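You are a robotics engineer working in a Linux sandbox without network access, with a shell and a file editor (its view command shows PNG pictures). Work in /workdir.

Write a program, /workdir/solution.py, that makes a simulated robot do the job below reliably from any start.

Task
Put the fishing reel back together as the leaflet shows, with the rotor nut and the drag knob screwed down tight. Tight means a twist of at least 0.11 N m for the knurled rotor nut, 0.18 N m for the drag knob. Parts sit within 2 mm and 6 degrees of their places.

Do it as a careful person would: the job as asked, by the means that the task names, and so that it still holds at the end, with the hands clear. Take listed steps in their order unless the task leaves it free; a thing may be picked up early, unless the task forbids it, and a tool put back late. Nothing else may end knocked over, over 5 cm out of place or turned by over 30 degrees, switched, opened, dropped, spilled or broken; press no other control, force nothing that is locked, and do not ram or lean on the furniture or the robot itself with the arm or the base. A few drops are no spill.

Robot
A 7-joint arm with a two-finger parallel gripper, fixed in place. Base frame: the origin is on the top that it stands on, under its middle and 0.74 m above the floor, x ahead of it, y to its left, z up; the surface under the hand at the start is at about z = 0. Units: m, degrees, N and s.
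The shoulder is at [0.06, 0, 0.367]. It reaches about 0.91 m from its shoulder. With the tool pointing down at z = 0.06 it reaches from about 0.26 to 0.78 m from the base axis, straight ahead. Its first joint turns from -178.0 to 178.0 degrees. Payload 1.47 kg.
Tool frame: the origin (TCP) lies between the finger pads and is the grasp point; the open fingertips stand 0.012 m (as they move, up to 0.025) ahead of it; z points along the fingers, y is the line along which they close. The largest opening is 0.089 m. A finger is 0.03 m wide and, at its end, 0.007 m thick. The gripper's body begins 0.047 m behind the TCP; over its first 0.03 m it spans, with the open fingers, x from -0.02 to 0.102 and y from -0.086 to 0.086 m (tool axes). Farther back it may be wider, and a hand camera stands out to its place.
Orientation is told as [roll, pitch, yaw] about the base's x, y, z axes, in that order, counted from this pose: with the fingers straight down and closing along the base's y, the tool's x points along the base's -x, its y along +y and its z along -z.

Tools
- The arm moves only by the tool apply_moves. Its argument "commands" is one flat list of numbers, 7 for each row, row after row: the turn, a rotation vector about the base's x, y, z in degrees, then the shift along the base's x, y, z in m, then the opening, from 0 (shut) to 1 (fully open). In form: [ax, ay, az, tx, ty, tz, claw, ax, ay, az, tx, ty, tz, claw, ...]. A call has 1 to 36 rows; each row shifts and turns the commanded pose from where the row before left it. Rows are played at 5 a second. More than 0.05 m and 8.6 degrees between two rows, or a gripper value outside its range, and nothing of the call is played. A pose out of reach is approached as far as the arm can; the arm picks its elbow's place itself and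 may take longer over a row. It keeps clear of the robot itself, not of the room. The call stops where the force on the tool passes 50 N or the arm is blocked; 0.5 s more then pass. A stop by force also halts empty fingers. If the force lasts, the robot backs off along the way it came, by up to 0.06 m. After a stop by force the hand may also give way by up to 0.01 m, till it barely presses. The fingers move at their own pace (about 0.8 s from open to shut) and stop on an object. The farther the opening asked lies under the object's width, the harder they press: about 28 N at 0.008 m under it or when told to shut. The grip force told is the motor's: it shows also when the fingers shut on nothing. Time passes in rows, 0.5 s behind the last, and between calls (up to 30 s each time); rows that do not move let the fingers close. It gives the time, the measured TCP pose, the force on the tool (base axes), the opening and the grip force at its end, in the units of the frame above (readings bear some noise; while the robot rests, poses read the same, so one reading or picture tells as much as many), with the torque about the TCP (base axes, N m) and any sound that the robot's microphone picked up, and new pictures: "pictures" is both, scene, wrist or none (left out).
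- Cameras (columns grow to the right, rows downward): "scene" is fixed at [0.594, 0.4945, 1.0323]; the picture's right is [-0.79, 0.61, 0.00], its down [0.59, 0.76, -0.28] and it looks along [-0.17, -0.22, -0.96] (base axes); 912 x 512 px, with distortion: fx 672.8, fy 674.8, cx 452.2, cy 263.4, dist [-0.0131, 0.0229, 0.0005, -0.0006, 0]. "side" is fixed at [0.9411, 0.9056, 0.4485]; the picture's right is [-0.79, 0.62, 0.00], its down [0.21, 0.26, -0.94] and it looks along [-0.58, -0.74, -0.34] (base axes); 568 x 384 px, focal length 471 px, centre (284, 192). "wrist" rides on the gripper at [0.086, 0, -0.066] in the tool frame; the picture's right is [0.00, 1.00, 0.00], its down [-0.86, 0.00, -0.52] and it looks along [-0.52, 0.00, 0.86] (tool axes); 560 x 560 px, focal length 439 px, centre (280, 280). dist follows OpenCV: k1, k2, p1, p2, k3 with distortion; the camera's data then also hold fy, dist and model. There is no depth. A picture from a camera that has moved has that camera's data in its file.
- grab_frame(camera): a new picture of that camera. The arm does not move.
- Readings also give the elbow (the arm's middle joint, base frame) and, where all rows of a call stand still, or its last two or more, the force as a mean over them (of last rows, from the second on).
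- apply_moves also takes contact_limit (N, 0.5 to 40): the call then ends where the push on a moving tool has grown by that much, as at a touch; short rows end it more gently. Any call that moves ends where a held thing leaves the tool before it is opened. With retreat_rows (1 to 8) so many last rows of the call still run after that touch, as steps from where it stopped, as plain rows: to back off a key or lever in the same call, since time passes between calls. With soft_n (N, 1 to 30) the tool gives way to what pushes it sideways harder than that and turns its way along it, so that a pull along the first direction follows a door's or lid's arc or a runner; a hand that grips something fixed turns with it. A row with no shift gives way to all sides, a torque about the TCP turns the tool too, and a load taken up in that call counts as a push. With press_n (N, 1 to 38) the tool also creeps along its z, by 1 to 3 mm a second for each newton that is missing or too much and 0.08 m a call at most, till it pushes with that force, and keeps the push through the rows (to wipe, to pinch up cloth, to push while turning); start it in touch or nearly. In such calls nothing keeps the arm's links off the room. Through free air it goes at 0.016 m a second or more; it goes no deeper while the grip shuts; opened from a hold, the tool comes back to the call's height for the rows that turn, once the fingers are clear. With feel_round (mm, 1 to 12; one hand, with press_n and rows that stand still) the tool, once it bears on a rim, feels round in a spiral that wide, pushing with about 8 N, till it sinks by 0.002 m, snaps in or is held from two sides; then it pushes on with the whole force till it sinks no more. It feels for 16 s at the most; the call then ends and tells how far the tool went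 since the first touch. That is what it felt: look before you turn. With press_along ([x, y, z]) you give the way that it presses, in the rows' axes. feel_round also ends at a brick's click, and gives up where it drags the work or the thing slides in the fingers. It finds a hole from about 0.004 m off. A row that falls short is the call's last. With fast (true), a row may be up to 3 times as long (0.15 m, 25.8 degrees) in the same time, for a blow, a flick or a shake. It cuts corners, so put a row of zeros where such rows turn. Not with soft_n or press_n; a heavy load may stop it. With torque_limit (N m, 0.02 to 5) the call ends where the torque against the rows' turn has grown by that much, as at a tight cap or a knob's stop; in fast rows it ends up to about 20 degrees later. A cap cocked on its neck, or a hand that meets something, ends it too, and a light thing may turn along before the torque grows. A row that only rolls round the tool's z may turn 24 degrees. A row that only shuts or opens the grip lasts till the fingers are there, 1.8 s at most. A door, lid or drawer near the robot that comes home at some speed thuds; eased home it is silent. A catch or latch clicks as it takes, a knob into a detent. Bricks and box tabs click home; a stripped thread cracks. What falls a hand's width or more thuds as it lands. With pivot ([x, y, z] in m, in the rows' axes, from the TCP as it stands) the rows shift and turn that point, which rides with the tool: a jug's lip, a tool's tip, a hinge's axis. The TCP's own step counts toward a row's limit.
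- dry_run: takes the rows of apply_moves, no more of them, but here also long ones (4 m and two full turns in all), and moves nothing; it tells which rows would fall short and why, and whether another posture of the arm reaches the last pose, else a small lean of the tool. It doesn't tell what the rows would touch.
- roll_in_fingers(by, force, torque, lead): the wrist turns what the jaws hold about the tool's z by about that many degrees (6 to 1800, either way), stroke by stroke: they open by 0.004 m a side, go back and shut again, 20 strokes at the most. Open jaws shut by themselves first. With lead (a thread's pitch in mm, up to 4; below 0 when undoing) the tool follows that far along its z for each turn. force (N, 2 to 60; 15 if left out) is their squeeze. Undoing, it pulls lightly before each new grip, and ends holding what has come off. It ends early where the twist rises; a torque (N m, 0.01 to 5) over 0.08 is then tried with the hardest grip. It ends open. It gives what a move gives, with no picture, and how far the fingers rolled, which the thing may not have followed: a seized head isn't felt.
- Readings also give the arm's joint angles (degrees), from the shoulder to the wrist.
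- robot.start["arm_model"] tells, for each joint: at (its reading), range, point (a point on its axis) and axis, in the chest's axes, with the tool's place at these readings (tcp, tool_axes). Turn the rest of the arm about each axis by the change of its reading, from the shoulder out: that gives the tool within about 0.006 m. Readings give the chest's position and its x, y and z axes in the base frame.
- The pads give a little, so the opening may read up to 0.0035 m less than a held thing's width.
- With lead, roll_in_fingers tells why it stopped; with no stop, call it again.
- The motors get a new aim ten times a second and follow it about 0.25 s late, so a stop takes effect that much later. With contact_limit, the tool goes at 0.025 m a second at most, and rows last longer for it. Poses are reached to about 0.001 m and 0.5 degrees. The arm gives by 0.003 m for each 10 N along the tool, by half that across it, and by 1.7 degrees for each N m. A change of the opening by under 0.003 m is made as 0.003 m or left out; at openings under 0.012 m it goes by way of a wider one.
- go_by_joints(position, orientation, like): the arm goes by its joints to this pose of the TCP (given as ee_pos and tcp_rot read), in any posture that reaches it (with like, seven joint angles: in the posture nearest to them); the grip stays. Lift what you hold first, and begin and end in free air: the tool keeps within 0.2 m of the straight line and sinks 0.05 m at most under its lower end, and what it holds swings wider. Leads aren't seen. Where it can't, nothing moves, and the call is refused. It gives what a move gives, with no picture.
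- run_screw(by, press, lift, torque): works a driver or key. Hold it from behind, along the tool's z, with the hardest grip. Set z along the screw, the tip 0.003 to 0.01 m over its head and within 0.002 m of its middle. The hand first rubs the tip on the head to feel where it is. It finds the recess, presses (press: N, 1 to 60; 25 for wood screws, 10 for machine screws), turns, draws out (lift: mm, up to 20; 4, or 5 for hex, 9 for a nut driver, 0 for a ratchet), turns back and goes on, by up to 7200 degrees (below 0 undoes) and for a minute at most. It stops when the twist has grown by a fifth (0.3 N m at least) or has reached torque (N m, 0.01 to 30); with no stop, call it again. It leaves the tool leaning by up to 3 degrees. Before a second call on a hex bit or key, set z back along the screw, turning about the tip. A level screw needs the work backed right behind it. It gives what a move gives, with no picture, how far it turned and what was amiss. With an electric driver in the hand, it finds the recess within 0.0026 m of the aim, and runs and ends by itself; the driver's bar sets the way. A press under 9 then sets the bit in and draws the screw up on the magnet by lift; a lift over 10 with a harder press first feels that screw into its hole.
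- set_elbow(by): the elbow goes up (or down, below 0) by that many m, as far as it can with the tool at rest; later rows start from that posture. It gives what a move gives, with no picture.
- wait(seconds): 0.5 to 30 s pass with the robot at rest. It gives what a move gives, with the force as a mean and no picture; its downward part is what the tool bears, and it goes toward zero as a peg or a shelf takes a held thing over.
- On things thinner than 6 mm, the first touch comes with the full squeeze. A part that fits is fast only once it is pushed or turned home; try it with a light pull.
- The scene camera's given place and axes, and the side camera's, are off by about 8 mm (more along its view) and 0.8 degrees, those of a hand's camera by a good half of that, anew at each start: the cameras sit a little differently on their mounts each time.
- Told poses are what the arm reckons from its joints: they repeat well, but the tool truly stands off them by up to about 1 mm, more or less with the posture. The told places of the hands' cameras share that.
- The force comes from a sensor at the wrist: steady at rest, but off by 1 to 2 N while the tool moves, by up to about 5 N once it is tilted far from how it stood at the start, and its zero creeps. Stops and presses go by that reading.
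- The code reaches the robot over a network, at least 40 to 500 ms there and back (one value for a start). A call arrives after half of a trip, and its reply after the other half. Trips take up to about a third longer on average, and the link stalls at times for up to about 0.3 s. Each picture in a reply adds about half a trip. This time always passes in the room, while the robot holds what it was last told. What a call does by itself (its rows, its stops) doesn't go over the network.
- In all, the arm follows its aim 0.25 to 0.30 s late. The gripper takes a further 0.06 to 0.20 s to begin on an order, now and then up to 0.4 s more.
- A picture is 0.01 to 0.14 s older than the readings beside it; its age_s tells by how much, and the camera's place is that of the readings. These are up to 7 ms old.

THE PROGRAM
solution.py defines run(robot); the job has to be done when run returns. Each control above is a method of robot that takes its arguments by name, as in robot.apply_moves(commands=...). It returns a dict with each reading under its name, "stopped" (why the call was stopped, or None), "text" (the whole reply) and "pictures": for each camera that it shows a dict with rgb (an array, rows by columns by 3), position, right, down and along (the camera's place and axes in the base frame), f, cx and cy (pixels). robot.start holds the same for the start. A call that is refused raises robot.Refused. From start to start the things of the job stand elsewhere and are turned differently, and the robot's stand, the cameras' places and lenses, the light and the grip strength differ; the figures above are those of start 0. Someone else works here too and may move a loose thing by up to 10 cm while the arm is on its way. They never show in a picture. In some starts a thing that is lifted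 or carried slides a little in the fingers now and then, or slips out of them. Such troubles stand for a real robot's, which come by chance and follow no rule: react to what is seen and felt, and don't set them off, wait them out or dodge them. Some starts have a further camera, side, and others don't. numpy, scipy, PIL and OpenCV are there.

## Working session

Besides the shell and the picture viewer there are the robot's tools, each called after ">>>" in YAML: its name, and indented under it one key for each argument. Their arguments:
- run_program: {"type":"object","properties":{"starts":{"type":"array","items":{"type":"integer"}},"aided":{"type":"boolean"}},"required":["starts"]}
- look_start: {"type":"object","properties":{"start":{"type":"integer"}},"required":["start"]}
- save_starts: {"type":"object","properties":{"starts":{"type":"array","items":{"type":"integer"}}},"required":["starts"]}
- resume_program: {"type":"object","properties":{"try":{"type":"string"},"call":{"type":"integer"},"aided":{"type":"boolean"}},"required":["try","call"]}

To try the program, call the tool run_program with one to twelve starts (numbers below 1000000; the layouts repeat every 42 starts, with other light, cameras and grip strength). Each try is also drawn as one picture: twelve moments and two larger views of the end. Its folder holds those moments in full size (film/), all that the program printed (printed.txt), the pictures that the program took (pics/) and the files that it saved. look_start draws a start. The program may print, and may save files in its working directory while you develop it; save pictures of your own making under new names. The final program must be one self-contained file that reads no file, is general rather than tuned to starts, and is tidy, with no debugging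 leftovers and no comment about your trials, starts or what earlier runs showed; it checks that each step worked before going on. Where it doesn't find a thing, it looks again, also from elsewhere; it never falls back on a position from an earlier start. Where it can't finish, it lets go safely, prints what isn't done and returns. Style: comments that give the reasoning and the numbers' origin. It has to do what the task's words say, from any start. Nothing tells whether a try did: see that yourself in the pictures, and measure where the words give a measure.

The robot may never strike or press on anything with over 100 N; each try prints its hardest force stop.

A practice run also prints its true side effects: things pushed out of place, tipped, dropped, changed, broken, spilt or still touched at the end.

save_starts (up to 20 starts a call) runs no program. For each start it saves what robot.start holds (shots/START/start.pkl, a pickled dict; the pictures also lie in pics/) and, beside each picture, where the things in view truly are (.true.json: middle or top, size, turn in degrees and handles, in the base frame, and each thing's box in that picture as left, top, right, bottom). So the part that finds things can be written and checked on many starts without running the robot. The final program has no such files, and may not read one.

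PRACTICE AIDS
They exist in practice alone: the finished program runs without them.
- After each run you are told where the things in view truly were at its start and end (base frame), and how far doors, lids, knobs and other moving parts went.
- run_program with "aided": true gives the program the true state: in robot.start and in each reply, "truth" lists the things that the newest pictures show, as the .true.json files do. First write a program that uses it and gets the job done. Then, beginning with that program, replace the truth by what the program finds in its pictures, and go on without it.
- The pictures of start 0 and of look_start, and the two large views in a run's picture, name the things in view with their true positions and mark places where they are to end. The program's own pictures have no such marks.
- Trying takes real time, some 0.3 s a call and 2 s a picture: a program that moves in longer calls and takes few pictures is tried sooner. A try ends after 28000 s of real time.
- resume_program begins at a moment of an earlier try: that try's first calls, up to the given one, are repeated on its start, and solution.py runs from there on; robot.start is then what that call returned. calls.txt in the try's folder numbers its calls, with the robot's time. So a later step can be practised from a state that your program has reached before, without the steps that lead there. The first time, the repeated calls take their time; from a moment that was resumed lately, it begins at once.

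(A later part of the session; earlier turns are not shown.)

```bash
cd /workdir && cat src/10_geom* src/20_things* && cat dev/mk.sh dev/hooks.py
```

```text
import functools
import heapq
import itertools

import cv2
import numpy as np
from scipy import ndimage
from scipy.spatial.transform import Rotation

MM = 1e-3
UP = np.array([0.0, 0.0, 1.0])
NOTHING = np.zeros((0, 3))
CROSS = np.array([(0, 0, 0), (1, 0, 0), (-1, 0, 0), (0, 1, 0), (0, -1, 0)])     # a point and four round it


# ------------------------------------------------------------------ frames

def turn(rotvec):
    """Rotation matrix of a rotation vector in radians."""
    return cv2.Rodrigues(np.asarray(rotvec, float))[0]


def rotvec_of(R):
    return Rotation.from_matrix(R).as_rotvec()


def about_z(degrees):
    return turn(UP * np.radians(degrees))


def about_y(degrees):
    return turn([0.0, np.radians(degrees), 0.0])


def wrap(degrees):
    return (degrees + 180.0) % 360.0 - 180.0


def heading(v):
    return float(np.degrees(np.arctan2(v[1], v[0])))


def norm(v):
    return float(np.linalg.norm(v))


class Pose:
    """A frame: its origin p and its axes, the columns of R."""

    def __init__(self, p=(0.0, 0.0, 0.0), R=None):
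        self.p = np.array(p, float)
        self.R = np.eye(3) if R is None else np.array(R, float)

    def __matmul__(self, other):
        return Pose(self.out(other.p), self.R @ other.R)

    def inverse(self):
        return Pose(-self.R.T @ self.p, self.R.T)

    def out(self, local):
        return np.asarray(local) @ self.R.T + self.p

    def into(self, points):
        return (np.asarray(points) - self.p) @ self.R

    def shifted(self, by):
        return Pose(self.p + by, self.R)

    def turned(self, R, about):
        """This frame turned by R about one of its own points."""
        pivot = self.out(about)
        return Pose(pivot + R @ (self.p - pivot), R @ self.R)

    def raised(self, by):
        return self.shifted(UP * by)

    def at_height(self, z):
        return self.raised(z - self.p[2])

    @property
    def yaw(self):
        return heading(self.R[:, 0])

    @property
    def tilt(self):
        """Angle between the frame's z and the vertical, in degrees."""
        return float(np.degrees(np.arccos(np.clip(self.R[2, 2], -1.0, 1.0))))


def upright(p, yaw=0.0):
    return Pose(p, about_z(yaw))


# ------------------------------------------------------------------ solids
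# Things are modelled as a few tubes and blocks, given in mm in the thing's
# own frame. One model serves three ends: which colour a ray meets, where the
# edges lie in a picture, and how far the hand stays away.

def slab(origin, way, low, high):
    """Stretch (t0, t1) of the rays origin + t * way between two parallel planes."""
    way = np.where(np.abs(way) < 1e-9, 1e-9, way)
    a, b = (low - origin) / way, (high - origin) / way
    return np.minimum(a, b), np.maximum(a, b)


class Tube:
    """An upright cylinder, perhaps bored. sharp names its usable edges:
    t(op rim), b(ottom rim), h(ole's mouth), u(nderside's mouth), s(ides against the background)."""

    def __init__(self, diameter, z0, z1, colour, sharp='', bore=0.0, at=(0.0, 0.0)):
        self.r, self.bore = diameter * MM / 2, bore * MM / 2
        self.z0, self.z1 = z0 * MM, z1 * MM
        self.at = np.array(at, float) * MM
        self.colour, self.sharp = colour, sharp

    def within(self, eye, ways, radius):
        o, d = eye[:2] - self.at, ways[:, :2]
        a, b = (d * d).sum(1) + 1e-12, d @ o
        square = b * b - a * (o @ o - radius ** 2)
        root = np.sqrt(np.maximum(square, 0.0))
        return np.where(square > 0, (-b - root) / a, np.inf), np.where(square > 0, (-b + root) / a, -np.inf)

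    def hit(self, eye, ways):
        """Where each ray first meets the solid (inf where it misses)."""
        t0, t1 = self.within(eye, ways, self.r)
        z0, z1 = slab(eye[2], ways[:, 2], self.z0, self.z1)
        t0, t1 = np.maximum(t0, z0), np.minimum(t1, z1)
        if self.bore:
            h0, h1 = self.within(eye, ways, self.bore)
            t0 = np.where((t0 >= h0) & (t0 < h1), h1, t0)
        return np.where((t0 < t1) & (t0 > 0), t0, np.inf)

    def edges(self, eye):
        """Points on the usable edges and the edges' directions there."""
        points, ways = [NOTHING], [NOTHING]
        for key, radius, z in zip('tbhu', (self.r, self.r, self.bore, self.bore), (self.z1, self.z0) * 2):
            if key in self.sharp:
                a = np.linspace(0, 2 * np.pi, int(np.clip(4 * radius / MM, 20, 64)), endpoint=False)
                points.append(np.c_[self.at + radius * np.c_[np.cos(a), np.sin(a)], np.full(len(a), z)])
                ways.append(np.c_[-np.sin(a), np.cos(a), 0 * a])
        if 's' in self.sharp:
            o = eye[:2] - self.at
            half = np.arccos(min(1.0, self.r / max(norm(o), 1e-9)))
            z = self.z0 + (self.z1 - self.z0) * np.linspace(0.15, 0.85, 10)
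            for a in np.arctan2(o[1], o[0]) + np.array([-half, half]):
                points.append(np.c_[np.tile(self.at + self.r * np.array([np.cos(a), np.sin(a)]), (len(z), 1)), z])
                ways.append(np.tile(UP, (len(z), 1)))
        return np.vstack(points), np.vstack(ways)

    def corners(self):
        a = np.radians(np.arange(0, 360, 15))
        return np.array([(*xy, z) for xy in self.at + self.r * np.c_[np.cos(a), np.sin(a)] for z in (self.z0, self.z1)])

    def distance(self, points):
        out = np.linalg.norm(points[:, :2] - self.at, axis=1) - self.r
        over = np.maximum(self.z0 - points[:, 2], points[:, 2] - self.z1)
        return np.hypot(np.maximum(out, 0), np.maximum(over, 0)) + np.minimum(np.maximum(out, over), 0)


class Block:
    """A box along the axes of frame. sharp: t(op edges), b(ottom edges), s(ide edges)."""

    def __init__(self, x, y, z, colour, sharp='', frame=Pose()):
        self.low, self.high = np.sort(np.array([x, y, z], float).T * MM, axis=0)
        self.colour, self.sharp, self.frame = colour, sharp, frame

    def hit(self, eye, ways):
        t0, t1 = slab(self.frame.into(eye), ways @ self.frame.R, self.low, self.high)
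        t0, t1 = t0.max(1), t1.min(1)
        return np.where((t0 < t1) & (t0 > 0), t0, np.inf)

    def edges(self, eye):
        (x0, y0, z0), (x1, y1, z1) = self.low, self.high
        ring = [(x0, y0), (x1, y0), (x1, y1), (x0, y1), (x0, y0)]
        lines = [((*a, z), (*b, z)) for key, z in (('t', z1), ('b', z0)) if key in self.sharp
                 for a, b in zip(ring, ring[1:])]
        lines += [((*a, z0), (*a, z1)) for a in ring[:4] if 's' in self.sharp]
        points, ways = [NOTHING], [NOTHING]
        for a, b in np.array(lines):
            part = np.linspace(0.1, 0.9, int(np.clip(norm(b - a) / (4 * MM), 4, 24)))[:, None]
            points.append(a + part * (b - a))
            ways.append(np.tile((b - a) / norm(b - a), (len(part), 1)))
        return self.frame.out(np.vstack(points)), np.vstack(ways) @ self.frame.R.T

    def corners(self):
        return self.frame.out(list(itertools.product(*zip(self.low, self.high))))

    def distance(self, points):
        points = self.frame.into(points)
        out = np.maximum(self.low - points, points - self.high)
        return np.linalg.norm(np.maximum(out, 0), axis=1) + np.minimum(out.max(1), 0)


class Rod:
    """A thin stick with round ends from a to b, or a ball. It has no usable edges."""

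    def __init__(self, a, b, diameter, colour):
        self.a, self.span = np.array(a, float) * MM, np.subtract(b, a) * MM
        self.r, self.colour = diameter * MM / 2, colour

    def hit(self, eye, ways):
        to_a = self.a - eye
        start, span = to_a - ways * (ways @ to_a)[:, None], self.span - ways * (ways @ self.span)[:, None]
        part = np.clip(-(start * span).sum(1) / ((span * span).sum(1) + 1e-12), 0, 1)[:, None]
        depth = self.r ** 2 - ((start + part * span) ** 2).sum(1)
        t = ((to_a + part * self.span) * ways).sum(1) - np.sqrt(np.maximum(depth, 0))
        return np.where((depth > 0) & (t > 0), t, np.inf)

    def edges(self, eye):
        return NOTHING, NOTHING

    def corners(self):
        return np.array([end + way * self.r for end in (self.a, self.a + self.span) for way in (*np.eye(3), *-np.eye(3))])

    def distance(self, points):
        part = np.clip((points - self.a) @ self.span / (self.span @ self.span + 1e-12), 0, 1)
        return np.linalg.norm(points - self.a - part[:, None] * self.span, axis=1) - self.r


class Model:
    """A thing's solids, the colour that gives it away, a ball round it (its middle's
    height and its radius, mm) and the turn after which it looks the same (0: round)."""

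    def __init__(self, name, colour, middle, radius, period, solids):
        self.name, self.colour, self.period, self.solids = name, colour, period, solids
        self.middle, self.radius = np.array(middle, float) * MM, radius * MM
        self.corners = np.vstack([solid.corners() for solid in solids])

    def period_at(self, pose):
        """The turn about the vertical after which it looks the same, lying like this."""
        return self.period if abs(pose.R[2, 2]) > 0.999 else 360


def first_hit(things, eye, ways):
    """How far each unit ray goes to the nearest of things, a list of (model, pose), and the colour there."""
    nearest, colour = np.full(len(ways), np.inf), np.full(len(ways), '', 'U5')
    for model, pose in things:
        to_middle = pose.out(model.middle) - eye
        if not (np.linalg.norm(np.cross(ways, to_middle), axis=1) < model.radius).any():
            continue
        local_eye, local_ways = pose.into(eye), ways @ pose.R
        for solid in model.solids:
            t = solid.hit(local_eye, local_ways)
            colour[t < nearest] = solid.colour
            nearest = np.minimum(nearest, t)
    return nearest, colour


def gaps(things, centres, radii=0.0):
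    """How far each of some balls is from things, up to 0.03 m; centres may have any shape."""
    least = np.full(np.shape(centres)[:-1], 0.03) + radii
    for model, pose in things:
        local = pose.into(centres)
        near = np.linalg.norm(local - model.middle, axis=-1) < model.radius + least
        if near.any():
            least[near] = np.minimum(least[near], np.min([s.distance(local[near]) for s in model.solids], axis=0))
    return least - radii


def gap(things, centres, radii=0.0):
    return gaps(things, centres, radii).min()


# ------------------------------------------------------------------ the things
# Sizes are measured from close pictures. A part's origin is the middle of its
# underside. The reel's is the foot of its shaft, with x pointing away from the
# rod stub; the rotor's x points to its bail, so that, as the leaflet's view
# from above shows, its place has the reel's own heading.

REEL = Model('reel', 'blue', (-35, -10, 60), 135, 360, [
    Block((-111.2, 40.7), (-54.7, 54.7), (0, 7.3), 'plate', 'tb'),
    Block((-26, 26), (-15, 15), (34, 86), 'blue'),                # gear case
    Block((-76, -24), (-4.5, 4.5), (60, 74), 'blue'),             # leg
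    Block((-76, -69), (-6.5, 6.5), (36, 98), 'blue'),             # foot
    Tube(41.9, 84, 91.7, 'blue', 't'),                            # neck, the rotor's seat
    Tube(10, 91.7, 116, 'gold', 's'),                             # threaded sleeve
    Tube(6, 116, 152.5, '', 's'),                                 # shaft
    Tube(3.4, 152.5, 154.2, '', 't'),                             # the flat of its chamfered tip
    Tube(25, 7.3, 30, 'wood', at=(-87.8, 0)),                     # rod stub
    Tube(25, 30, 126, 'black', at=(-87.8, 0)),
    Rod((0, -17, 58), (0, -33, 58), 12, 'black'),                 # crank
    Rod((0, -33, 58), (40, -46, 34), 6, ''),
    Rod((40, -64, 34), (40, -68, 34), 27, 'black')])

BAIL = [(38 * np.cos(a), 37 * np.sin(a), 37.5) for a in np.radians(np.linspace(-80, 70, 7))]
ROTOR = Model('rotor', 'blue', (0, 0, 21), 49, 360, [
    Tube(48, 0, 12, 'blue', 'tbhu', bore=10.5),
    Block((-7.5, 7.5), (33.4, 40.3), (0, 42), 'blue', 'ts'),
    Block((-7.5, 7.5), (-40.3, -33.4), (0, 42), 'blue', 'ts'),
    Block((-7.5, 7.5), (22, 33.4), (0, 7), 'blue'),
    Block((-7.5, 7.5), (-33.4, -22), (0, 7), 'blue'),
    Rod((10, 37, 37), (12, 37, 37), 8.5, 'gold')]                 # line roller
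    + [Rod(a, b, 3, '') for a, b in zip(BAIL, BAIL[1:])])

NUT = Model('rotor nut', 'gold', (0, 0, 5.5), 12.5, 0, [Tube(20.7, 0, 11, 'gold', 'tbhus', bore=10.3)])
GEAR = Model('click gear', 'white', (0, 0, 4), 12.5, 0, [Tube(21.4, 0, 8, 'white', 'tbhu', bore=6.4)])
SPOOL = Model('spool', 'gold', (0, 0, 22.5), 38, 0, [
    Tube(58, 0, 24, 'gold', 'bus', bore=53),                      # the hollow skirt
    Tube(53, 23, 24, 'gold', 'u', bore=6.8),
    Tube(52, 24, 42.5, '', bore=29.3),                            # the line, as green as the bench
    Tube(29.3, 24, 33.7, 'gold', 'h', bore=6.8),                  # floor of the recess
    Tube(30, 33.7, 42.5, 'gold', bore=29.2),
    Tube(57, 42.5, 45, 'gold', 'th', bore=29.3)])
FIBRE = Model('fibre washer', 'red', (0, 0, 1.5), 13, 0, [Tube(25, 0, 3, 'red', 'tbh', bore=7)])
STEEL = Model('steel washer', 'steel', (0, 0, 1.5), 13, 0, [Tube(25, 0, 3, 'steel', 'tbh', bore=7)])
KNOB = Model('drag knob', 'black', (0, 0, 11), 24, 180, [
    Tube(24, 0, 7, 'black', 'bu', bore=6),
    Tube(41.7, 7, 10.5, 'black', 'tb'),
    Block((-17.5, 17.5), (-4.8, 4.8), (10.5, 22), 'black', 'ts')])

# The washers lie on the two ribs of a loose wooden rest.
REST = Model('washer rest', 'wood', (0, 0, 9), 52, 180, [
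    Block((-45, 45), (-22, 22), (0, 10), 'wood', 'tbs'),
    Block((20, 32), (-20, 20), (10, 18), ''),
    Block((-32, -20), (-20, 20), (10, 18), '')])
RIBS = [Pose((x * MM, 0, 18 * MM)) for x in (26, -26)]

# The leaflet leans back from its lower edge (the origin) and faces along x. It is
# 420 mm wide; the model adds what its place may be off by.
LEAFLET = Model('leaflet', 'white', (-95, 0, 132), 270, 360, [
    Block((-325, 0), (-218, 218), (-3, 0), 'white', frame=Pose((0, 0, 2 * MM), about_y(54)))])
# The wall stands about 0.3 m behind that edge; it is given in the leaflet's frame.
WALL = Model('wall', '', (-300, 0, 400), 800, 360, [Block((-450, -250), (-600, 600), (0, 800), '')])

# The bench, and the block that the arm stands on, with its foot and its pole.
BENCH = Model('bench', 'green', (0, 0, 0), 5000, 0, [Block((-3000, 3000), (-3000, 3000), (-100, 0), 'green')])
ON_BENCH = [(BENCH, Pose())]
STAND = Model('stand', 'black', (0, 0, 100), 700, 0, [
    Block((-165, 140), (-140, 220), (66, 104), 'black'), Tube(240, 0, 66, ''), Tube(70, 104, 700, '', at=(-110, 170))])


# Besides upright, a fallen part can lie on these faces of its hull: (tilt, heading of the
# side that is down). A washer may lean on something. TWO_SIDED parts go on either way up.
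LYING = {ROTOR: [(180, 0), (119, 180), (68, 0), (92, 160), (92, -160), (125, 45), (125, -45), (90, 90), (90, -90)],
         NUT: [(90, 0)], GEAR: [(90, 0)], SPOOL: [(90, 0), (180, 0)], FIBRE: [(22, 0)], STEEL: [(22, 0)],
         KNOB: [(144, 90), (180, 0), (100, 0)]}
TWO_SIDED = (NUT, GEAR, FIBRE, STEEL)
# The flat tops that it can lie on: bench, plate, washer rest, its ribs, mounted rotor, mounted spool.
LEVELS = np.array([0, 7.3, 10, 18, 104, 146.3]) * MM


class Grip:
    """A way to hold a part (mm). It is width across at the height level; the fingertips go past
    there by one of bites, best first, from slack farther apart a side. The fingers close along
    the part's y, turned by one of yaws (None: any)."""

    def __init__(self, width, level, bites, slack=5, yaws=None):
        self.width, self.level, self.slack, self.yaws = width * MM, level * MM, slack * MM, yaws
        self.bites = np.array(bites) * MM


# The best grip comes first. The fingertips are chamfered by about 1.5 mm, so even
# the least bite leaves 3.5 mm of the part's side between the pads.
GRIPS = {
    ROTOR: [Grip(81.5, 32, (10, 5), 3.7, (0, 180)),                     # over both arms
            Grip(81.5, 14, (10, 5), 3.7, (0, 180)),
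            Grip(48, 6, (6, 3), 5, (70, 90, 110, 250, 270, 290))],      # by the disc
    NUT: [Grip(20.5, 6.5, (4.5, 2, 0))],
    GEAR: [Grip(21, 4.75, (3.1, 1.7, 0.3))],
    SPOOL: [Grip(58, 32, (13,)), Grip(58, 16, (12, 6))],
    FIBRE: [Grip(25, 1.5, (4.5, 3.2, 2))],
    STEEL: [Grip(25, 1.5, (4.5, 3.2, 2))],
    KNOB: [Grip(41.3, 8.75, (6.7, 4.5, 2.3)),                           # by the rim
           Grip(10, 17.5, (5, 2), 8, (0, 180)),                         # by the bar
           Grip(24, 3.5, (3, 1))],                                      # by the boss
    REST: [Grip(44, 6, (4, 2, 0), 5, (0, 180))]}
TWIST_GRIPS = {NUT: GRIPS[NUT][0], KNOB: GRIPS[KNOB][1]}


class Seat:
    """Heights of a part's underside on the shaft (mm): where it ends, where it comes to lie
    when it is put on, and under which it slides down there by itself."""

    def __init__(self, home, landing, engaged):
        self.home, self.landing, self.engaged = home * MM, landing * MM, engaged * MM


# In the order of the leaflet's steps 2 to 8.
SEATS = {ROTOR: Seat(92, 92, 100), NUT: Seat(104, 110, 114.5), GEAR: Seat(116.5, 116.5, 140),
         SPOOL: Seat(101.3, 101.3, 122), FIBRE: Seat(134.5, 134.5, 152.5), STEEL: Seat(137.5, 137.5, 152.5),
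         KNOB: Seat(140.5, 145, 150.5)}
TIGHT = {NUT: 0.11, KNOB: 0.18}     # N m, as the task asks
TIP = 0.1545                        # height of the shaft's end
PITCH = {NUT: 1 * MM, KNOB: 0.8 * MM}
LET_GO = 3.5 * MM                   # how far each finger goes back to let go
cd /workdir; cat src/*.py $@ > solution.py; python3 -m pyflakes solution.py 2>/dev/null; python3 -c "import ast;ast.parse(open('solution.py').read())"; wc -l solution.py


import pickle, time, traceback
_D = dict(lines=[], views=[], job=None, t0=time.time())
def _f(x):
    if isinstance(x, Pose):
        t = f' tilt {x.tilt:.1f}' if 0.05 < x.tilt < 90 else (f' lean {180 - x.tilt:.1f}' if x.tilt >= 90 else '')
        return '<%.1f %.1f %.1f y%.1f%s>' % (*(x.p * 1000), yaw_of(x) if x.tilt >= 90 else x.yaw, t)
    if isinstance(x, (float, np.floating)): return f'{x:.4g}'
    if isinstance(x, (np.ndarray, list, tuple)): return '[' + ' '.join(_f(y) for y in x) + ']'
    if isinstance(x, str): return x[:90]
    return str(x)
def dev(*a):
    _D['lines'].append('%6.1f ' % _D['job'].arm.reading['time_s'] + ' '.join(_f(x) for x in a))
def dev_begin(job): _D['job'] = job
def dev_view(scout, view):
    arm = scout.arm; P = lambda p: (p.p, p.R)
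    _D['views'].append(dict(told=P(view.told), mount=P(scout.mount), tool=P(arm.pose), width=arm.width, t=arm.reading['time_s'],
                            places={m.name: P(p) for m, p in scout.places.items()}, truth=arm.reading.get('truth')))
    dev('LOOK', len(_D['views']) - 1, arm.pose, np.round(arm.reading['joint angles']))
def dev_end():
    dev('END real', time.time() - _D['t0'], 'cpu', time.process_time())
    open('log.txt', 'w').write('\n'.join(_D['lines']) + '\n' + traceback.format_exc())
    pickle.dump(_D['views'], open('views.pkl', 'wb'))
def dev_offset(): return np.zeros(3)
def dev_text(arm): _D['lines'].append('   TEXT ' + arm.reading['text'][:600].replace('\n', ' | '))
```

```bash
cd /workdir && cat src/30_vision.py src/35_edges.py src/40_arm.py
```

```text
# ------------------------------------------------------------------ pictures

# Each colour as (middle, spread) of a pixel's lightness, redness and blueness: logarithms
# against the bench's own green, which takes out the light and the camera's colour cast.
COLOURS = {
    'green': ((-0.15, 0.00, 0.00), (0.45, 0.035, 0.05)),
    'white': ((0.35, 0.16, 0.11), (0.30, 0.04, 0.05)),
    'steel': ((0.05, 0.18, 0.12), (0.50, 0.05, 0.06)),
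    'plate': ((-0.62, 0.12, 0.18), (0.22, 0.04, 0.05)),
    'black': ((-1.30, 0.13, 0.14), (0.25, 0.05, 0.07)),
    'blue': ((-0.85, -0.07, 0.45), (0.45, 0.07, 0.13)),
    'gold': ((-0.60, 0.36, -0.66), (0.55, 0.10, 0.17)),
    'wood': ((-0.50, 0.43, -0.20), (0.35, 0.06, 0.07)),
    'red': ((-0.42, 0.85, 0.02), (0.35, 0.13, 0.08))}


class View:
    """A picture with its camera. mount corrects the camera's told place; screens
    are things known to stand in front of the lens, such as the fingers."""

    def __init__(self, picture, mount=Pose(), screens=()):
        self.f = np.array([picture['f'], picture.get('fy', picture['f'])], float)
        self.c = np.array([picture['cx'], picture['cy']], float) - 0.5
        rgb = np.ascontiguousarray(picture['rgb'])
        if picture.get('dist') is not None:
            K = np.array([[self.f[0], 0, self.c[0]], [0, self.f[1], self.c[1]], [0, 0, 1]])
            rgb = cv2.undistort(rgb, K, np.array(picture['dist'], float))
        self.rgb = np.float32(rgb)
        self.size = np.array(rgb.shape[1::-1])
        axes = np.array([picture['right'], picture['down'], picture['along']]).T
        self.told = Pose(picture['position'], Rotation.from_matrix(axes).as_matrix())
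        self.camera = self.told @ mount
        self.screens = list(screens)
        self.tones, self.tints = None, {}

    def project(self, points):
        local = self.camera.into(points)
        return local[..., :2] / np.maximum(local[..., 2:], 1e-3) * self.f + self.c

    def rays(self, pixels):
        ways = np.c_[(pixels - self.c) / self.f, np.ones(len(pixels))] @ self.camera.R.T
        return ways / np.linalg.norm(ways, axis=1)[:, None]

    def on_level(self, pixel, z):
        """Where a pixel's ray comes down to height z."""
        way = self.rays(pixel[None])[0]
        return self.camera.p + way * (z - self.camera.p[2]) / min(way[2], -1e-3)

    def inside(self, pixels, border=0):
        return ((pixels >= border) & (pixels <= self.size - 1 - border)).all(-1)

    def tint(self, colour, pixels):
        """How well these pixels fit a colour, from 0 to 1."""
        if self.tones is None:
            logs = np.log(cv2.GaussianBlur(self.rgb, (0, 0), 0.7) + 10)
            r, g, b = logs[::4, ::4].reshape(-1, 3).T
            bench = (g - r > 0.08) & (g > b) & (g > 4)
            logs -= np.median([r[bench], g[bench], b[bench]], axis=1) if bench.sum() > 100 else (4.8, 5.0, 4.85)
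            self.tones = np.dstack([logs.mean(2), logs[..., 0] - logs[..., 1], logs[..., 2] - logs[..., 1]])
        if colour not in self.tints:
            middle, spread = np.float32(COLOURS[colour])
            self.tints[colour] = 1 / (1 + (((self.tones - middle) / spread) ** 2).sum(2) ** 2 / 36)
        return read(self.tints[colour], pixels)


def read(image, pixels):
    return cv2.remap(image, np.float32(pixels), None, cv2.INTER_LINEAR)


def square_grid(reach, count):
    steps = np.linspace(-reach, reach, count)
    return np.stack(np.meshgrid(steps, steps), -1).reshape(-1, 2)


# ------------------------------------------------------------------ finding things by colour

def match(view, model, pose, around, reach=0.0):
    """Slide a model up to reach from pose, keeping its height, to where the picture shows its
    colours best, and those of the things around it outside its outline. Gives (score, pose)."""
    eye, middle = view.camera.p, pose.out(model.middle)
    depth = view.camera.into(middle)[2]
    if depth < 0.03:
        return 0.0, pose
    centre, scale, count = view.project(middle), view.f[0] / depth, 36
    pixels = centre + square_grid(1.3 * (model.radius + 3 * MM) * scale, count)
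    ways = view.rays(pixels)
    own, colour = first_hit([(model, pose)], eye, ways)
    other, other_colour = first_hit(around + ON_BENCH, eye, ways)
    outline = np.isfinite(own).reshape(count, count)
    rim = ndimage.binary_dilation(outline, iterations=4) & ~ndimage.binary_dilation(outline)
    free = np.isinf(first_hit(view.screens, eye, ways)[0]) & view.inside(pixels)
    body, rim = free & (own < other), free & rim.ravel()
    if body.sum() < 0.25 * outline.sum() or body.sum() < 8:
        return 0.0, pose
    shifts = square_grid(reach * scale, 11 if reach else 1)
    total, weights = np.zeros(len(shifts)), 0.0
    for part, colours in ((body, colour), (rim, other_colour)):
        for name in set(colours[part]) - {''}:
            group = pixels[part & (colours == name)]
            total += len(group) ** 0.7 * np.log(view.tint(name, group + shifts[:, None]).mean(1) + 0.03)
            weights += len(group) ** 0.7
    best = np.argmax(total - 1e-3 * np.linalg.norm(shifts, axis=1))
    score = np.exp(total[best] / weights) * (body.sum() / outline.sum()) ** 0.25
    return float(score), pose.shifted(view.on_level(centre + shifts[best], middle[2]) - middle)


def best_match(view, model, pose, around, reach, swing=180):
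    """match over the headings within swing degrees of the pose's; coarse, then fine."""
    swing = min(swing, model.period_at(pose) / 2)
    for step, span in ((15, swing), (4, min(swing, 12)), (1.5, min(swing, 3))):
        turned = [pose.turned(about_z(by), model.middle) for by in step * np.arange(-(span // step), span // step + 1)]
        score, pose = max((match(view, model, p, around, reach) for p in turned), key=lambda m: m[0])
        reach /= 2.5
        if score < 0.2:
            break
    return score, pose


def evidence(view, model, pose, around):
    """How much better the picture's colours fit with a thing in it than without, from -1 to 1."""
    eye, middle, others = view.camera.p, pose.out(model.middle), around + view.screens + ON_BENCH
    pixels = view.project(middle) + square_grid(model.radius * view.f[0] / norm(middle - eye), 36)
    pixels = pixels[view.inside(pixels)]
    sights = [first_hit(things, eye, view.rays(pixels))[1] for things in (others + [(model, pose)], others)]
    differ = (sights[0] != sights[1]) & (sights[0] != '') & (sights[1] != '')
    fits = [sum(view.tint(name, pixels[None, differ & (sight == name)]).sum() for name in set(sight[differ])) for sight in sights]
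    return (fits[0] - fits[1]) / max(1, differ.sum())


def patches(view, model, centre, reach, around, most):
    """The middles (pixels) of patches of a thing's own colour and about its size, best first, from a
    map of centre's level within reach of it. The things around must not explain a patch, but
    should explain most of what lies round it, which rules out the floor and the leaflet's drawings."""
    size = min(model.radius, 0.04)
    count = 2 * int(reach / (size / 4)) + 1
    pixels = view.project(centre + np.c_[square_grid(reach, count), np.zeros(count ** 2)])
    inside, expected = view.inside(pixels), np.full(count ** 2, '', 'U5')
    expected[inside] = first_hit(around + view.screens + ON_BENCH, view.camera.p, view.rays(pixels[inside]))[1]
    grid, expected = pixels.reshape(count, count, 2), expected.reshape(count, count)
    explained = np.full((count, count), 0.3, np.float32)
    for name in set(expected.ravel()) - {''}:
        explained = np.where(expected == name, view.tint(name, grid), explained)
    own = view.tint(model.colour, grid) * (1 - explained)
    patch = cv2.GaussianBlur(own, (0, 0), 2) - cv2.GaussianBlur(own, (0, 0), 6)
    explained, away = cv2.GaussianBlur(explained, (0, 0), 1.5), 7 * model.radius / size
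    sides = [ndimage.shift(explained, away * about_z(by)[0, :2], order=0, cval=0.3) for by in range(0, 360, 45)]
    patch *= np.minimum(1, 2 * np.sort(sides, axis=0)[2:4].mean(0) + 0.05)
    peaks = np.flatnonzero((patch == ndimage.maximum_filter(patch, 7)) & (patch > 0.015))
    return pixels[peaks[np.argsort(-patch.ravel()[peaks])[:most]]]


def search(view, model, centre, reach, around, most=5, fallen=False):
    """Likely poses of a thing within reach of centre: (score, pose), best first. It stands
    upright on the bench, unless it has fallen: then it may lie any way up on any flat top."""
    turns = [np.eye(3)] + [about_y(tilt) @ about_z(-side) for tilt, side in (LYING[model] if fallen else ())]
    found = []
    for pixel in patches(view, model, centre, reach, around, most):
        for R, level in itertools.product(turns, LEVELS if fallen else (0.0,)):
            middle = view.on_level(pixel, level - ((model.corners - model.middle) @ R[2]).min())
            if 0 < gap(around + ON_BENCH, np.array([[*middle[:2], level + 0.5 * MM]])) < 4 * MM:
                found.append(best_match(view, model, Pose(middle - R @ model.middle, R), around, 0.5 * model.radius))
    return sorted(found, key=lambda m: -m[0])


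def find_leaflet(views, reel):
    """The leaflet stands behind the rod stub: try its lower and side edges on a grid of poses
    there, for white paper just inside them and none just outside."""
    frame = LEAFLET.solids[0].frame
    edges = [((0, y), (1, 0)) for y in np.linspace(-0.2, 0.2, 15)]
    edges += [((-x, 0.21 * side), (0, side)) for x in np.linspace(0.01, 0.3, 12) for side in (-1, 1)]
    at, outward = (np.c_[part, np.zeros(len(edges))] for part in zip(*edges))
    shifts = (square_grid(0.2, 67) - (0.3, 0))
    shifts = np.c_[shifts, np.zeros(len(shifts))][shifts[:, 0] > -0.32]
    best = (-1.0, None)
    for yaw in range(-27, 28, 2):
        turned = reel @ upright((0, 0, 0), yaw)
        inner, outer = ((turned @ frame).out(at + by * outward) + (shifts @ reel.R.T)[:, None] for by in (-0.007, 0.007))
        score = sum((view.tint('white', view.project(inner)) * view.inside(view.project(outer))
                     * (1 - view.tint('white', view.project(outer)))).mean(1) for view in views)
        if score.max() > best[0]:
            best = (score.max(), Pose(reel.out(shifts[score.argmax()]), turned.R))
    return best[1]


# ------------------------------------------------------------------ measuring things by their edges

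def outline(view, model, pose, around):
    """The model's edge points that the camera should see: places, pixels and the edges' normals there."""
    eye = view.camera.p
    points, ways = map(np.vstack, zip(*(solid.edges(pose.into(eye)) for solid in model.solids)))
    points, ways = pose.out(points), ways @ pose.R.T
    far = np.linalg.norm(points - eye, axis=1)
    sights = (points - eye) / far[:, None]
    pixels = view.project(points)
    seen = view.inside(pixels, 6) & (first_hit([(model, pose)] + around + view.screens, eye, sights)[0] > far - MM)
    points, pixels = points[seen], pixels[seen]
    along = view.project(points + 0.1 * MM * ways[seen]) - pixels
    return points, pixels, along[:, ::-1] * (1, -1) / (np.linalg.norm(along, axis=1)[:, None] + 1e-9)


def contrast(view, pixels, normals, offsets):
    """Change of colour over one pixel across the edges, at these offsets (half a pixel apart) from them.
    It is taken against the local brightness, so that dark things count too; grain alone gives about 1."""
    offsets = np.r_[offsets[0] - 0.5, offsets, offsets[-1] + 0.5]
    across = pixels[:, None] + offsets[:, None] * normals[:, None]
    along = (normals[:, ::-1] * (1, -1))[:, None]
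    profile = sum(cv2.remap(view.rgb, np.float32(across + k * along), None, cv2.INTER_CUBIC,
                            borderMode=cv2.BORDER_REPLICATE) for k in (-2, -1, 0, 1, 2)) / 5
    change = np.linalg.norm(profile[:, 2:] - profile[:, :-2], axis=2)
    return change / (1.5 + 0.02 * profile.mean((1, 2))[:, None])


def snap(view, model, pose, around, reach, turns=(0,)):
    """Shift a pose by up to reach pixels, and turn it, to where its whole outline lies on edges.
    Gives (score, pose)."""
    middle = pose.out(model.middle)
    shifts, offsets = square_grid(reach, 2 * reach + 1), np.arange(-1.5 * reach, 1.5 * reach + 0.1, 0.5)
    best = (0.0, pose)
    for by in turns:
        turned = pose.turned(about_z(by), model.middle)
        _, pixels, normals = outline(view, model, turned, around)
        if len(pixels) < 8:
            continue
        strength = np.tanh(ndimage.maximum_filter1d(contrast(view, pixels, normals, offsets), 3) / 6)
        column = np.rint(2 * (normals @ shifts.T - offsets[0])).astype(int)
        score = np.take_along_axis(strength, column, 1).mean(0) - 0.002 * np.linalg.norm(shifts, axis=1)
        if score.max() > best[0]:
            moved = view.on_level(view.project(middle) + shifts[score.argmax()], middle[2])
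            best = (score.max(), turned.shifted(moved - middle))
    return best


def edge_pairs(view, model, pose, around, reach):
    """Pair the model's edge points (own frame) with the picture's edges within reach pixels; with normals and weights."""
    points, pixels, normals = outline(view, model, pose, around)
    if not len(points):
        return points, pixels, normals, np.zeros(0)
    offsets = np.arange(-reach - 0.5, reach + 0.6, 0.5)
    strength = contrast(view, pixels, normals, offsets)
    before, here, after = strength[:, :-2], strength[:, 1:-1], strength[:, 2:]
    peaks = here * ((here >= before) & (here > after))
    pick = np.arange(len(points)), np.argmax(np.sqrt(peaks) * np.exp(-(offsets[1:-1] / reach) ** 2), axis=1)
    between = np.clip(0.5 * (before - after)[pick] / ((before - 2 * here + after)[pick] - 1e-6), -1, 1)
    found = pixels + (offsets[1:-1][pick[1]] + 0.5 * between)[:, None] * normals
    return pose.into(points), found, normals, np.clip((peaks[pick] - 1.2) / 3, 0, 1)


def fit(views, model, pose, around, play, axes=np.eye(3), starts=None, mount=None):
    """Least-squares fit of a pose to the edges in some views. play says how far it may be off along
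    and about axes (mm, degrees); starts are the poses that each view by itself suggests. With mount,
    the hand camera's seat is fitted as well. Gives the pose, the share of edges met, and the mount."""
    units = np.repeat([MM, np.radians(1)], 3)
    spread = np.r_[units * play, units * np.repeat([5, 0.6], 3) * (mount is not None)] + 1e-9
    so_far, starts, misses = np.zeros(12), starts or [pose] * len(views), np.zeros(0)
    for reach in (5, 3, 2, 1.5):
        pairs = [edge_pairs(view, model, start, around, reach) for view, start in zip(views, starts)]
        weights = np.concatenate([pair[3] for pair in pairs])
        if len(weights) < 8:
            return pose, 0.0, mount
        for tolerance in (4 * reach, reach / 2, reach / 4, reach / 4):
            middle, rows, misses = pose.out(model.middle), [], []
            for view, (own, found, normals, _) in zip(views, pairs):
                points = pose.out(own)
                local = view.camera.into(points)
                slope = normals * view.f / local[:, 2:]
                slope = np.c_[slope, -(slope * local[:, :2]).sum(1) / local[:, 2]]
                outer = slope @ view.camera.R.T
                rows.append(np.c_[outer @ axes, np.cross(points - middle, outer) @ axes, -slope, np.cross(slope, local)])
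                misses.append(((found - view.project(points)) * normals).sum(1))
            rows, misses = np.vstack(rows) * spread, np.concatenate(misses)
            trust = weights / (1 + (misses / tolerance) ** 2)
            step = np.linalg.solve(rows.T * trust @ rows + np.eye(12), rows.T @ (trust * misses) - so_far)
            so_far += step
            step = step * spread
            pose = pose.turned(turn(axes @ step[3:6]), model.middle).shifted(axes @ step[:3])
            if mount is not None:
                mount = mount @ Pose(step[6:9], turn(step[9:]))
                for view in views:
                    view.camera = view.told @ mount
        starts = [pose] * len(views)
    return pose, float(np.mean((np.abs(misses) < 1) & (weights > 0.3))), mount


def merit(views, model, pose, around, share):
    """How sure a fit is: the mean of the colours' score and the share of edges met. A thing
    that is there gives 0.7 to 1, a shadow or another thing 0.55 at most."""
    return (np.mean([match(view, model, pose, around)[0] for view in views]) + share) / 2


def measure(view, model, pose, around, reach):
    """Shift and turn a thing, on its level, to where one picture shows it: (merit, pose).
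    Glare can fool the colours, so the edges are also tried from the given pose."""
    period, found = model.period_at(pose), []
    turns = np.arange(-90, 90, 4) if period == 180 else np.arange(-6, 7, 2) if period else (0,)
    for start in (pose, best_match(view, model, pose, around, reach, swing=12)[1]):
        start = snap(view, model, start, around, 6, turns)[1]
        fitted, share, _ = fit([view], model, start, around, (4, 4, 0, 0, 0, 4 * bool(period)))
        found.append((merit([view], model, fitted, around, share), fitted))
    return max(found, key=lambda m: m[0])


def locate(views, model, guess, around):
    """The pose of a fallen thing from pictures taken from different sides: (merit, pose).
    It lies as the guess has it, or else leans on something, at any height."""
    starts = [measure(view, model, guess, around, 0.015)[1] for view in views]
    pose, share, _ = fit(views, model, starts[-1], around, (5, 5, 0.3, 0, 0, 6 * bool(model.period_at(guess))), starts=starts)
    found = [(merit(views, model, pose, around, share), pose)]
    snaps = [snap(view, model, Pose(start.p, pose.R), around, 4) for view, start in zip(views, starts)]
    for step, axis in itertools.product((14, 7), np.eye(3)):
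        tipped = [[snap(view, model, start.turned(turn(axis * np.radians(by)), model.middle), around, 4)
                   for view, (_, start) in zip(views, snaps)] for by in (-step, step)]
        snaps = max([snaps] + tipped, key=lambda pair: sum(score for score, _ in pair))
    pose, share, _ = fit(views, model, snaps[-1][1], around, (8,) * 6, starts=[start for _, start in snaps])
    found.append((merit(views, model, pose, around, share) - 0.04, pose))
    return max(found, key=lambda m: m[0])


# ------------------------------------------------------------------ the arm and its hand

FULL = 0.0889                               # widest opening
DOWN = np.diag([-1.0, 1.0, -1.0])           # the tool's axes when it reads [0, 0, 0]
LENS = np.array([0.086, 0.0, -0.066])       # the hand camera's place and line of sight in the tool's frame
SIGHT = np.array([-0.517, 0.0, 0.856])


class Trouble(Exception):
    """A step didn't work out; the job looks again and may try once more."""


class Stuck(Trouble):
    """A trouble that another try would not mend."""


def tool_at(p, yaw, lean=0.0):
    """The tool, pointing down. The camera looks toward the heading yaw, the fingers close
    across it, and lean tips them about their closing line toward the camera's side."""
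    return Pose(p, about_z(yaw) @ about_y(lean) @ DOWN)


def yaw_of(tool):
    return heading(tool.R[:, 1]) - 90.0


def fingertip(opening):
    """How far the fingertips stand ahead of the TCP: they swing on 55 mm links, 12 mm ahead when open."""
    across = 0.035465 - (FULL - opening) / 2
    return np.sqrt(0.055 ** 2 - across ** 2) - 0.03004


@functools.lru_cache
def hand_balls(opening):
    """The hand as balls in the tool's frame: (centres, radii). The fingertips' corners are exact."""
    half, tip = opening / 2 / MM, fingertip(opening) / MM
    finger = [(x, half + y, tip, 0) for x in (-15.5, -8, 0, 8, 15.5) for y in (0, 7)]
    finger += [(x, half + 3.5, tip - z, 3.5) for x in (-12, -6, 0, 6, 12) for z in (4, 11, 18, 26, 35)]
    finger += [(x, half + 10, tip - z, 4) for x in (-5, 5) for z in (15, 23, 31, 39)]
    finger += [(0, half + y, tip - z, 10) for y, z in ((8, 46), (20, 58), (32, 74), (32, 88))]
    finger += [(0, 24, -75, 28), (0, 15, -105, 36), (0, 15, -135, 38), (0, 50, -165, 18)]       # the body
    finger += [(x, y, -87, 5) for x in (-53, -43) for y in (4.5, 13.5)] + [(-46, 7, -104, 16)]   # the box on its back
    balls = np.array(finger + [(x, -y, z, r) for x, y, z, r in finger]
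                     + [(0, 0, -170, 45), (0, 0, -205, 48), (90, 0, -75, 21), (72, 0, -92, 15), (54, 0, -108, 15)])
    return balls[:, :3] * MM, balls[:, 3] * MM


def finger_screen(opening):
    """The fingers as the hand camera sees them, a little too big."""
    half, tip = opening / 2 / MM, fingertip(opening) / MM
    return Model('fingers', 'black', (0, 0, -20), 110, 0, [
        Block(x, (side * (half + y0), side * (half + y1)), (tip - z0, tip - z1), 'black') for side in (-1, 1)
        for x, y0, y1, z0, z1 in (((-16.5, 16.5), -0.5, 9, 42, -1), ((-11, 11), 7, 16, 45, 8), ((-10, 10), 0, 45, 80, 38))])


class Arm:
    """Moves and readings. Rows are steps from the last commanded pose, so that pose (aim) is
    kept here; stepping from the measured one would add the joints' scatter each time."""

    def __init__(self, robot):
        self.robot, self.reading = robot, robot.start
        self.aim, self.opening = self.pose, FULL
        chain, chest = robot.start['arm_model'], np.array(robot.start['chest position'])
        self.zero, self.limits = np.array(chain['at']), np.array(chain['range'])
        self.points, self.axes = np.array(chain['point']) + chest, np.array(chain['axis'])
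        self.axes /= np.linalg.norm(self.axes, axis=1)[:, None]
        self.tool = Pose(chain['tcp'] + chest, Rotation.from_matrix(np.array(chain['tool_axes']).T).as_matrix())
        self.foot = self.points[0] * (1, 1, 0)

    @property
    def pose(self):
        R = Rotation.from_euler('xyz', self.reading['tcp_rot'], degrees=True).as_matrix()
        return Pose(self.reading['ee_pos'], R @ DOWN)

    @property
    def width(self):
        return self.reading['gripper_width']

    @property
    def joints(self):
        return np.array(self.reading['joint angles'])

    def easy_yaw(self, p):
        """The yaw at which the last joint stands in the middle of its range."""
        return heading(p - self.foot) + 180.0

    def twist(self, tool):
        return wrap(yaw_of(tool) - self.easy_yaw(tool.p))

    def in_reach(self, origin, axes):
        """A quick test before posture: the sixth joint, 0.247 m behind the TCP and 0.076 m
        to its side, has to come within 0.645 m of the shoulder."""
        to_wrist = origin - 0.247 * axes[:, 2] - self.points[1] * UP - self.foot
        along = to_wrist @ axes[:, 2]
        return np.hypot(along, np.sqrt(to_wrist @ to_wrist - along ** 2) - 0.076) < 0.645

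    def chain(self, joints):
        """The tool's pose, and a point on and the direction of each joint's axis."""
        link, points, axes = Pose(), [], []
        for point, axis, by in zip(self.points, self.axes, np.radians(joints - self.zero)):
            points.append(link.out(point))
            axes.append(link.R @ axis)
            R = turn(axis * by)
            link = link @ Pose(point - R @ point, R)
        return link @ self.tool, np.array(points), np.array(axes)

    def solve(self, tool, joints, free, spare):
        """Move the free joints by the least that brings the tool to a pose, as the robot itself does. None unless
        they keep spare degrees off their ends and off the full stretch, where the fourth stands at 23."""
        for _ in range(25):
            now, points, axes = self.chain(joints)
            miss = np.r_[tool.p - now.p, 0.3 * rotvec_of(tool.R @ now.R.T)]
            if norm(miss) < 0.3 * MM:
                inside = (joints > self.limits[:, 0] + spare).all() and (joints < self.limits[:, 1] - spare).all()
                return joints if inside and joints[3] > 29 + 2 * spare else None
            slope = np.vstack([np.cross(axes, now.p - points).T, 0.3 * axes.T]) * free
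            step = np.degrees(slope.T @ np.linalg.solve(slope @ slope.T + 1e-4 * np.eye(6), miss))
            joints = joints + step * min(1.0, 25 / np.abs(step).max())
        return None

    def posture(self, tool, spare=4):
        """Joint angles for a pose with the elbow up and the wrist well off a flip (the fifth at 90), or None."""
        guess = np.array([heading(tool.p - self.foot), 20, 0, 110, 0, 50, -self.twist(tool)])
        joints = self.solve(tool, guess, np.arange(7) != 2, spare)
        return joints if joints is not None and abs(joints[4]) < 80 - 3 * spare else None

    def link_balls(self, joints):
        """The forearm and the wrist as balls."""
        points = self.chain(joints)[1]
        return np.vstack([np.linspace(points[3], points[4], 7), points[6]]), np.array([0.075] * 6 + [0.06] * 2)

    def line(self, start, goal, step, turn_step=8.0):
        """Poses on the straight way to goal. The tool's tilt, and its turn about itself, change evenly
        as seen from the arm's own plane: so the last joint goes the way round that it can."""
        def attitude(tool):
            R = about_z(-self.easy_yaw(tool.p)) @ tool.R @ DOWN
            tilt = np.cross(UP, R[:, 2])
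            tilt *= np.arctan2(norm(tilt), R[2, 2]) / (norm(tilt) + 1e-12)
            return np.r_[tilt, heading(turn(-tilt) @ R[:, 0])]

        first, last = attitude(start), attitude(goal)
        count = max(1, int(np.ceil(norm(goal.p - start.p) / step)))
        while True:
            poses = [Pose(p, about_z(self.easy_yaw(p)) @ turn(now[:3]) @ about_z(now[3]) @ DOWN) for p, now
                     in zip(np.linspace(start.p, goal.p, count + 1), np.linspace(first, last, count + 1))]
            most = max(np.degrees(norm(rotvec_of(b.R @ a.R.T))) for a, b in zip(poses, poses[1:]))
            if most <= turn_step:
                return poses[1:]
            count = max(count + 1, int(count * most / turn_step))

    def play(self, poses, pictures=None, **options):
        """Go through these poses, one to a row. Gives why the arm stopped early, or None."""
        for first in range(0, len(poses), 36):
            path, rows = [self.aim], []
            for pose in poses[first:first + 36]:
                # The robot rounds each row, so what is rounded off goes into the next one.
                spin = np.degrees(rotvec_of(pose.R @ path[-1].R.T)).round(2)
                shift = (pose.p - path[-1].p).round(4)
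                rows.append([*spin, *shift, self.opening / FULL])
                path.append(Pose(path[-1].p + shift, turn(np.radians(spin)) @ path[-1].R))
            if pictures and first + 36 >= len(poses):
                options['pictures'] = pictures
            self.reading = self.robot.apply_moves(commands=[float(x) for row in rows for x in row], **options)
            now, stopped = self.pose, self.reading['stopped']
            self.aim = self.reached(path, now) if stopped else path[-1]
            if norm(now.p - self.aim.p) > 3 * MM or norm(rotvec_of(now.R @ self.aim.R.T)) > 0.04:
                self.aim = now
                return stopped or 'the arm fell short'
            if stopped:
                return stopped
        return None

    @staticmethod
    def reached(path, now):
        """The point of a path where a stopped call has left the commanded pose: the one nearest to the tool."""
        def step(a, b):
            return np.r_[b.p - a.p, 0.1 * rotvec_of(b.R @ a.R.T)]

        spots = []
        for a, b in zip(path, path[1:]):
            way = step(a, b)
            way *= np.clip(step(a, now) @ way / (way @ way + 1e-12), 0, 1)
            spots.append(Pose(a.p + way[:3], turn(10 * way[3:]) @ a.R))
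        return min(spots, key=lambda spot: norm(step(spot, now)))

    @staticmethod
    def must(stopped):
        """For moves that nothing should stop."""
        if stopped:
            raise Trouble(stopped)

    def move(self, goal, step=0.03, **options):
        return self.play(self.line(self.aim, goal, step), **options)

    def set_jaws(self, opening):
        self.opening = float(np.clip(opening, 0.0, FULL))
        return self.play([self.aim] * 2)

    def swing(self, goal):
        """Go to a pose by the joints, into the posture with the elbow up. An elbow that stands
        far out to the side comes up in stages, else the hand would dip on the way."""
        start, end, origin = self.joints, self.posture(goal), self.pose.p
        count = 1 + int(abs(start[2]) // 40)
        for stage in range(1, count + 1):
            like = start + (end - start) * stage / count
            via = goal
            if stage < count:
                via = tool_at(origin + (goal.p - origin) * stage / count, yaw_of(self.chain(like)[0]))
            angles = Rotation.from_matrix(via.R @ DOWN).as_euler('xyz', degrees=True)
            try:
                self.reading = self.robot.go_by_joints(position=via.p.tolist(), orientation=angles.tolist(),
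                                                       like=like.tolist())
            except self.robot.Refused:
                continue
        self.aim = goal if norm(self.pose.p - goal.p) < 3 * MM else self.pose
```

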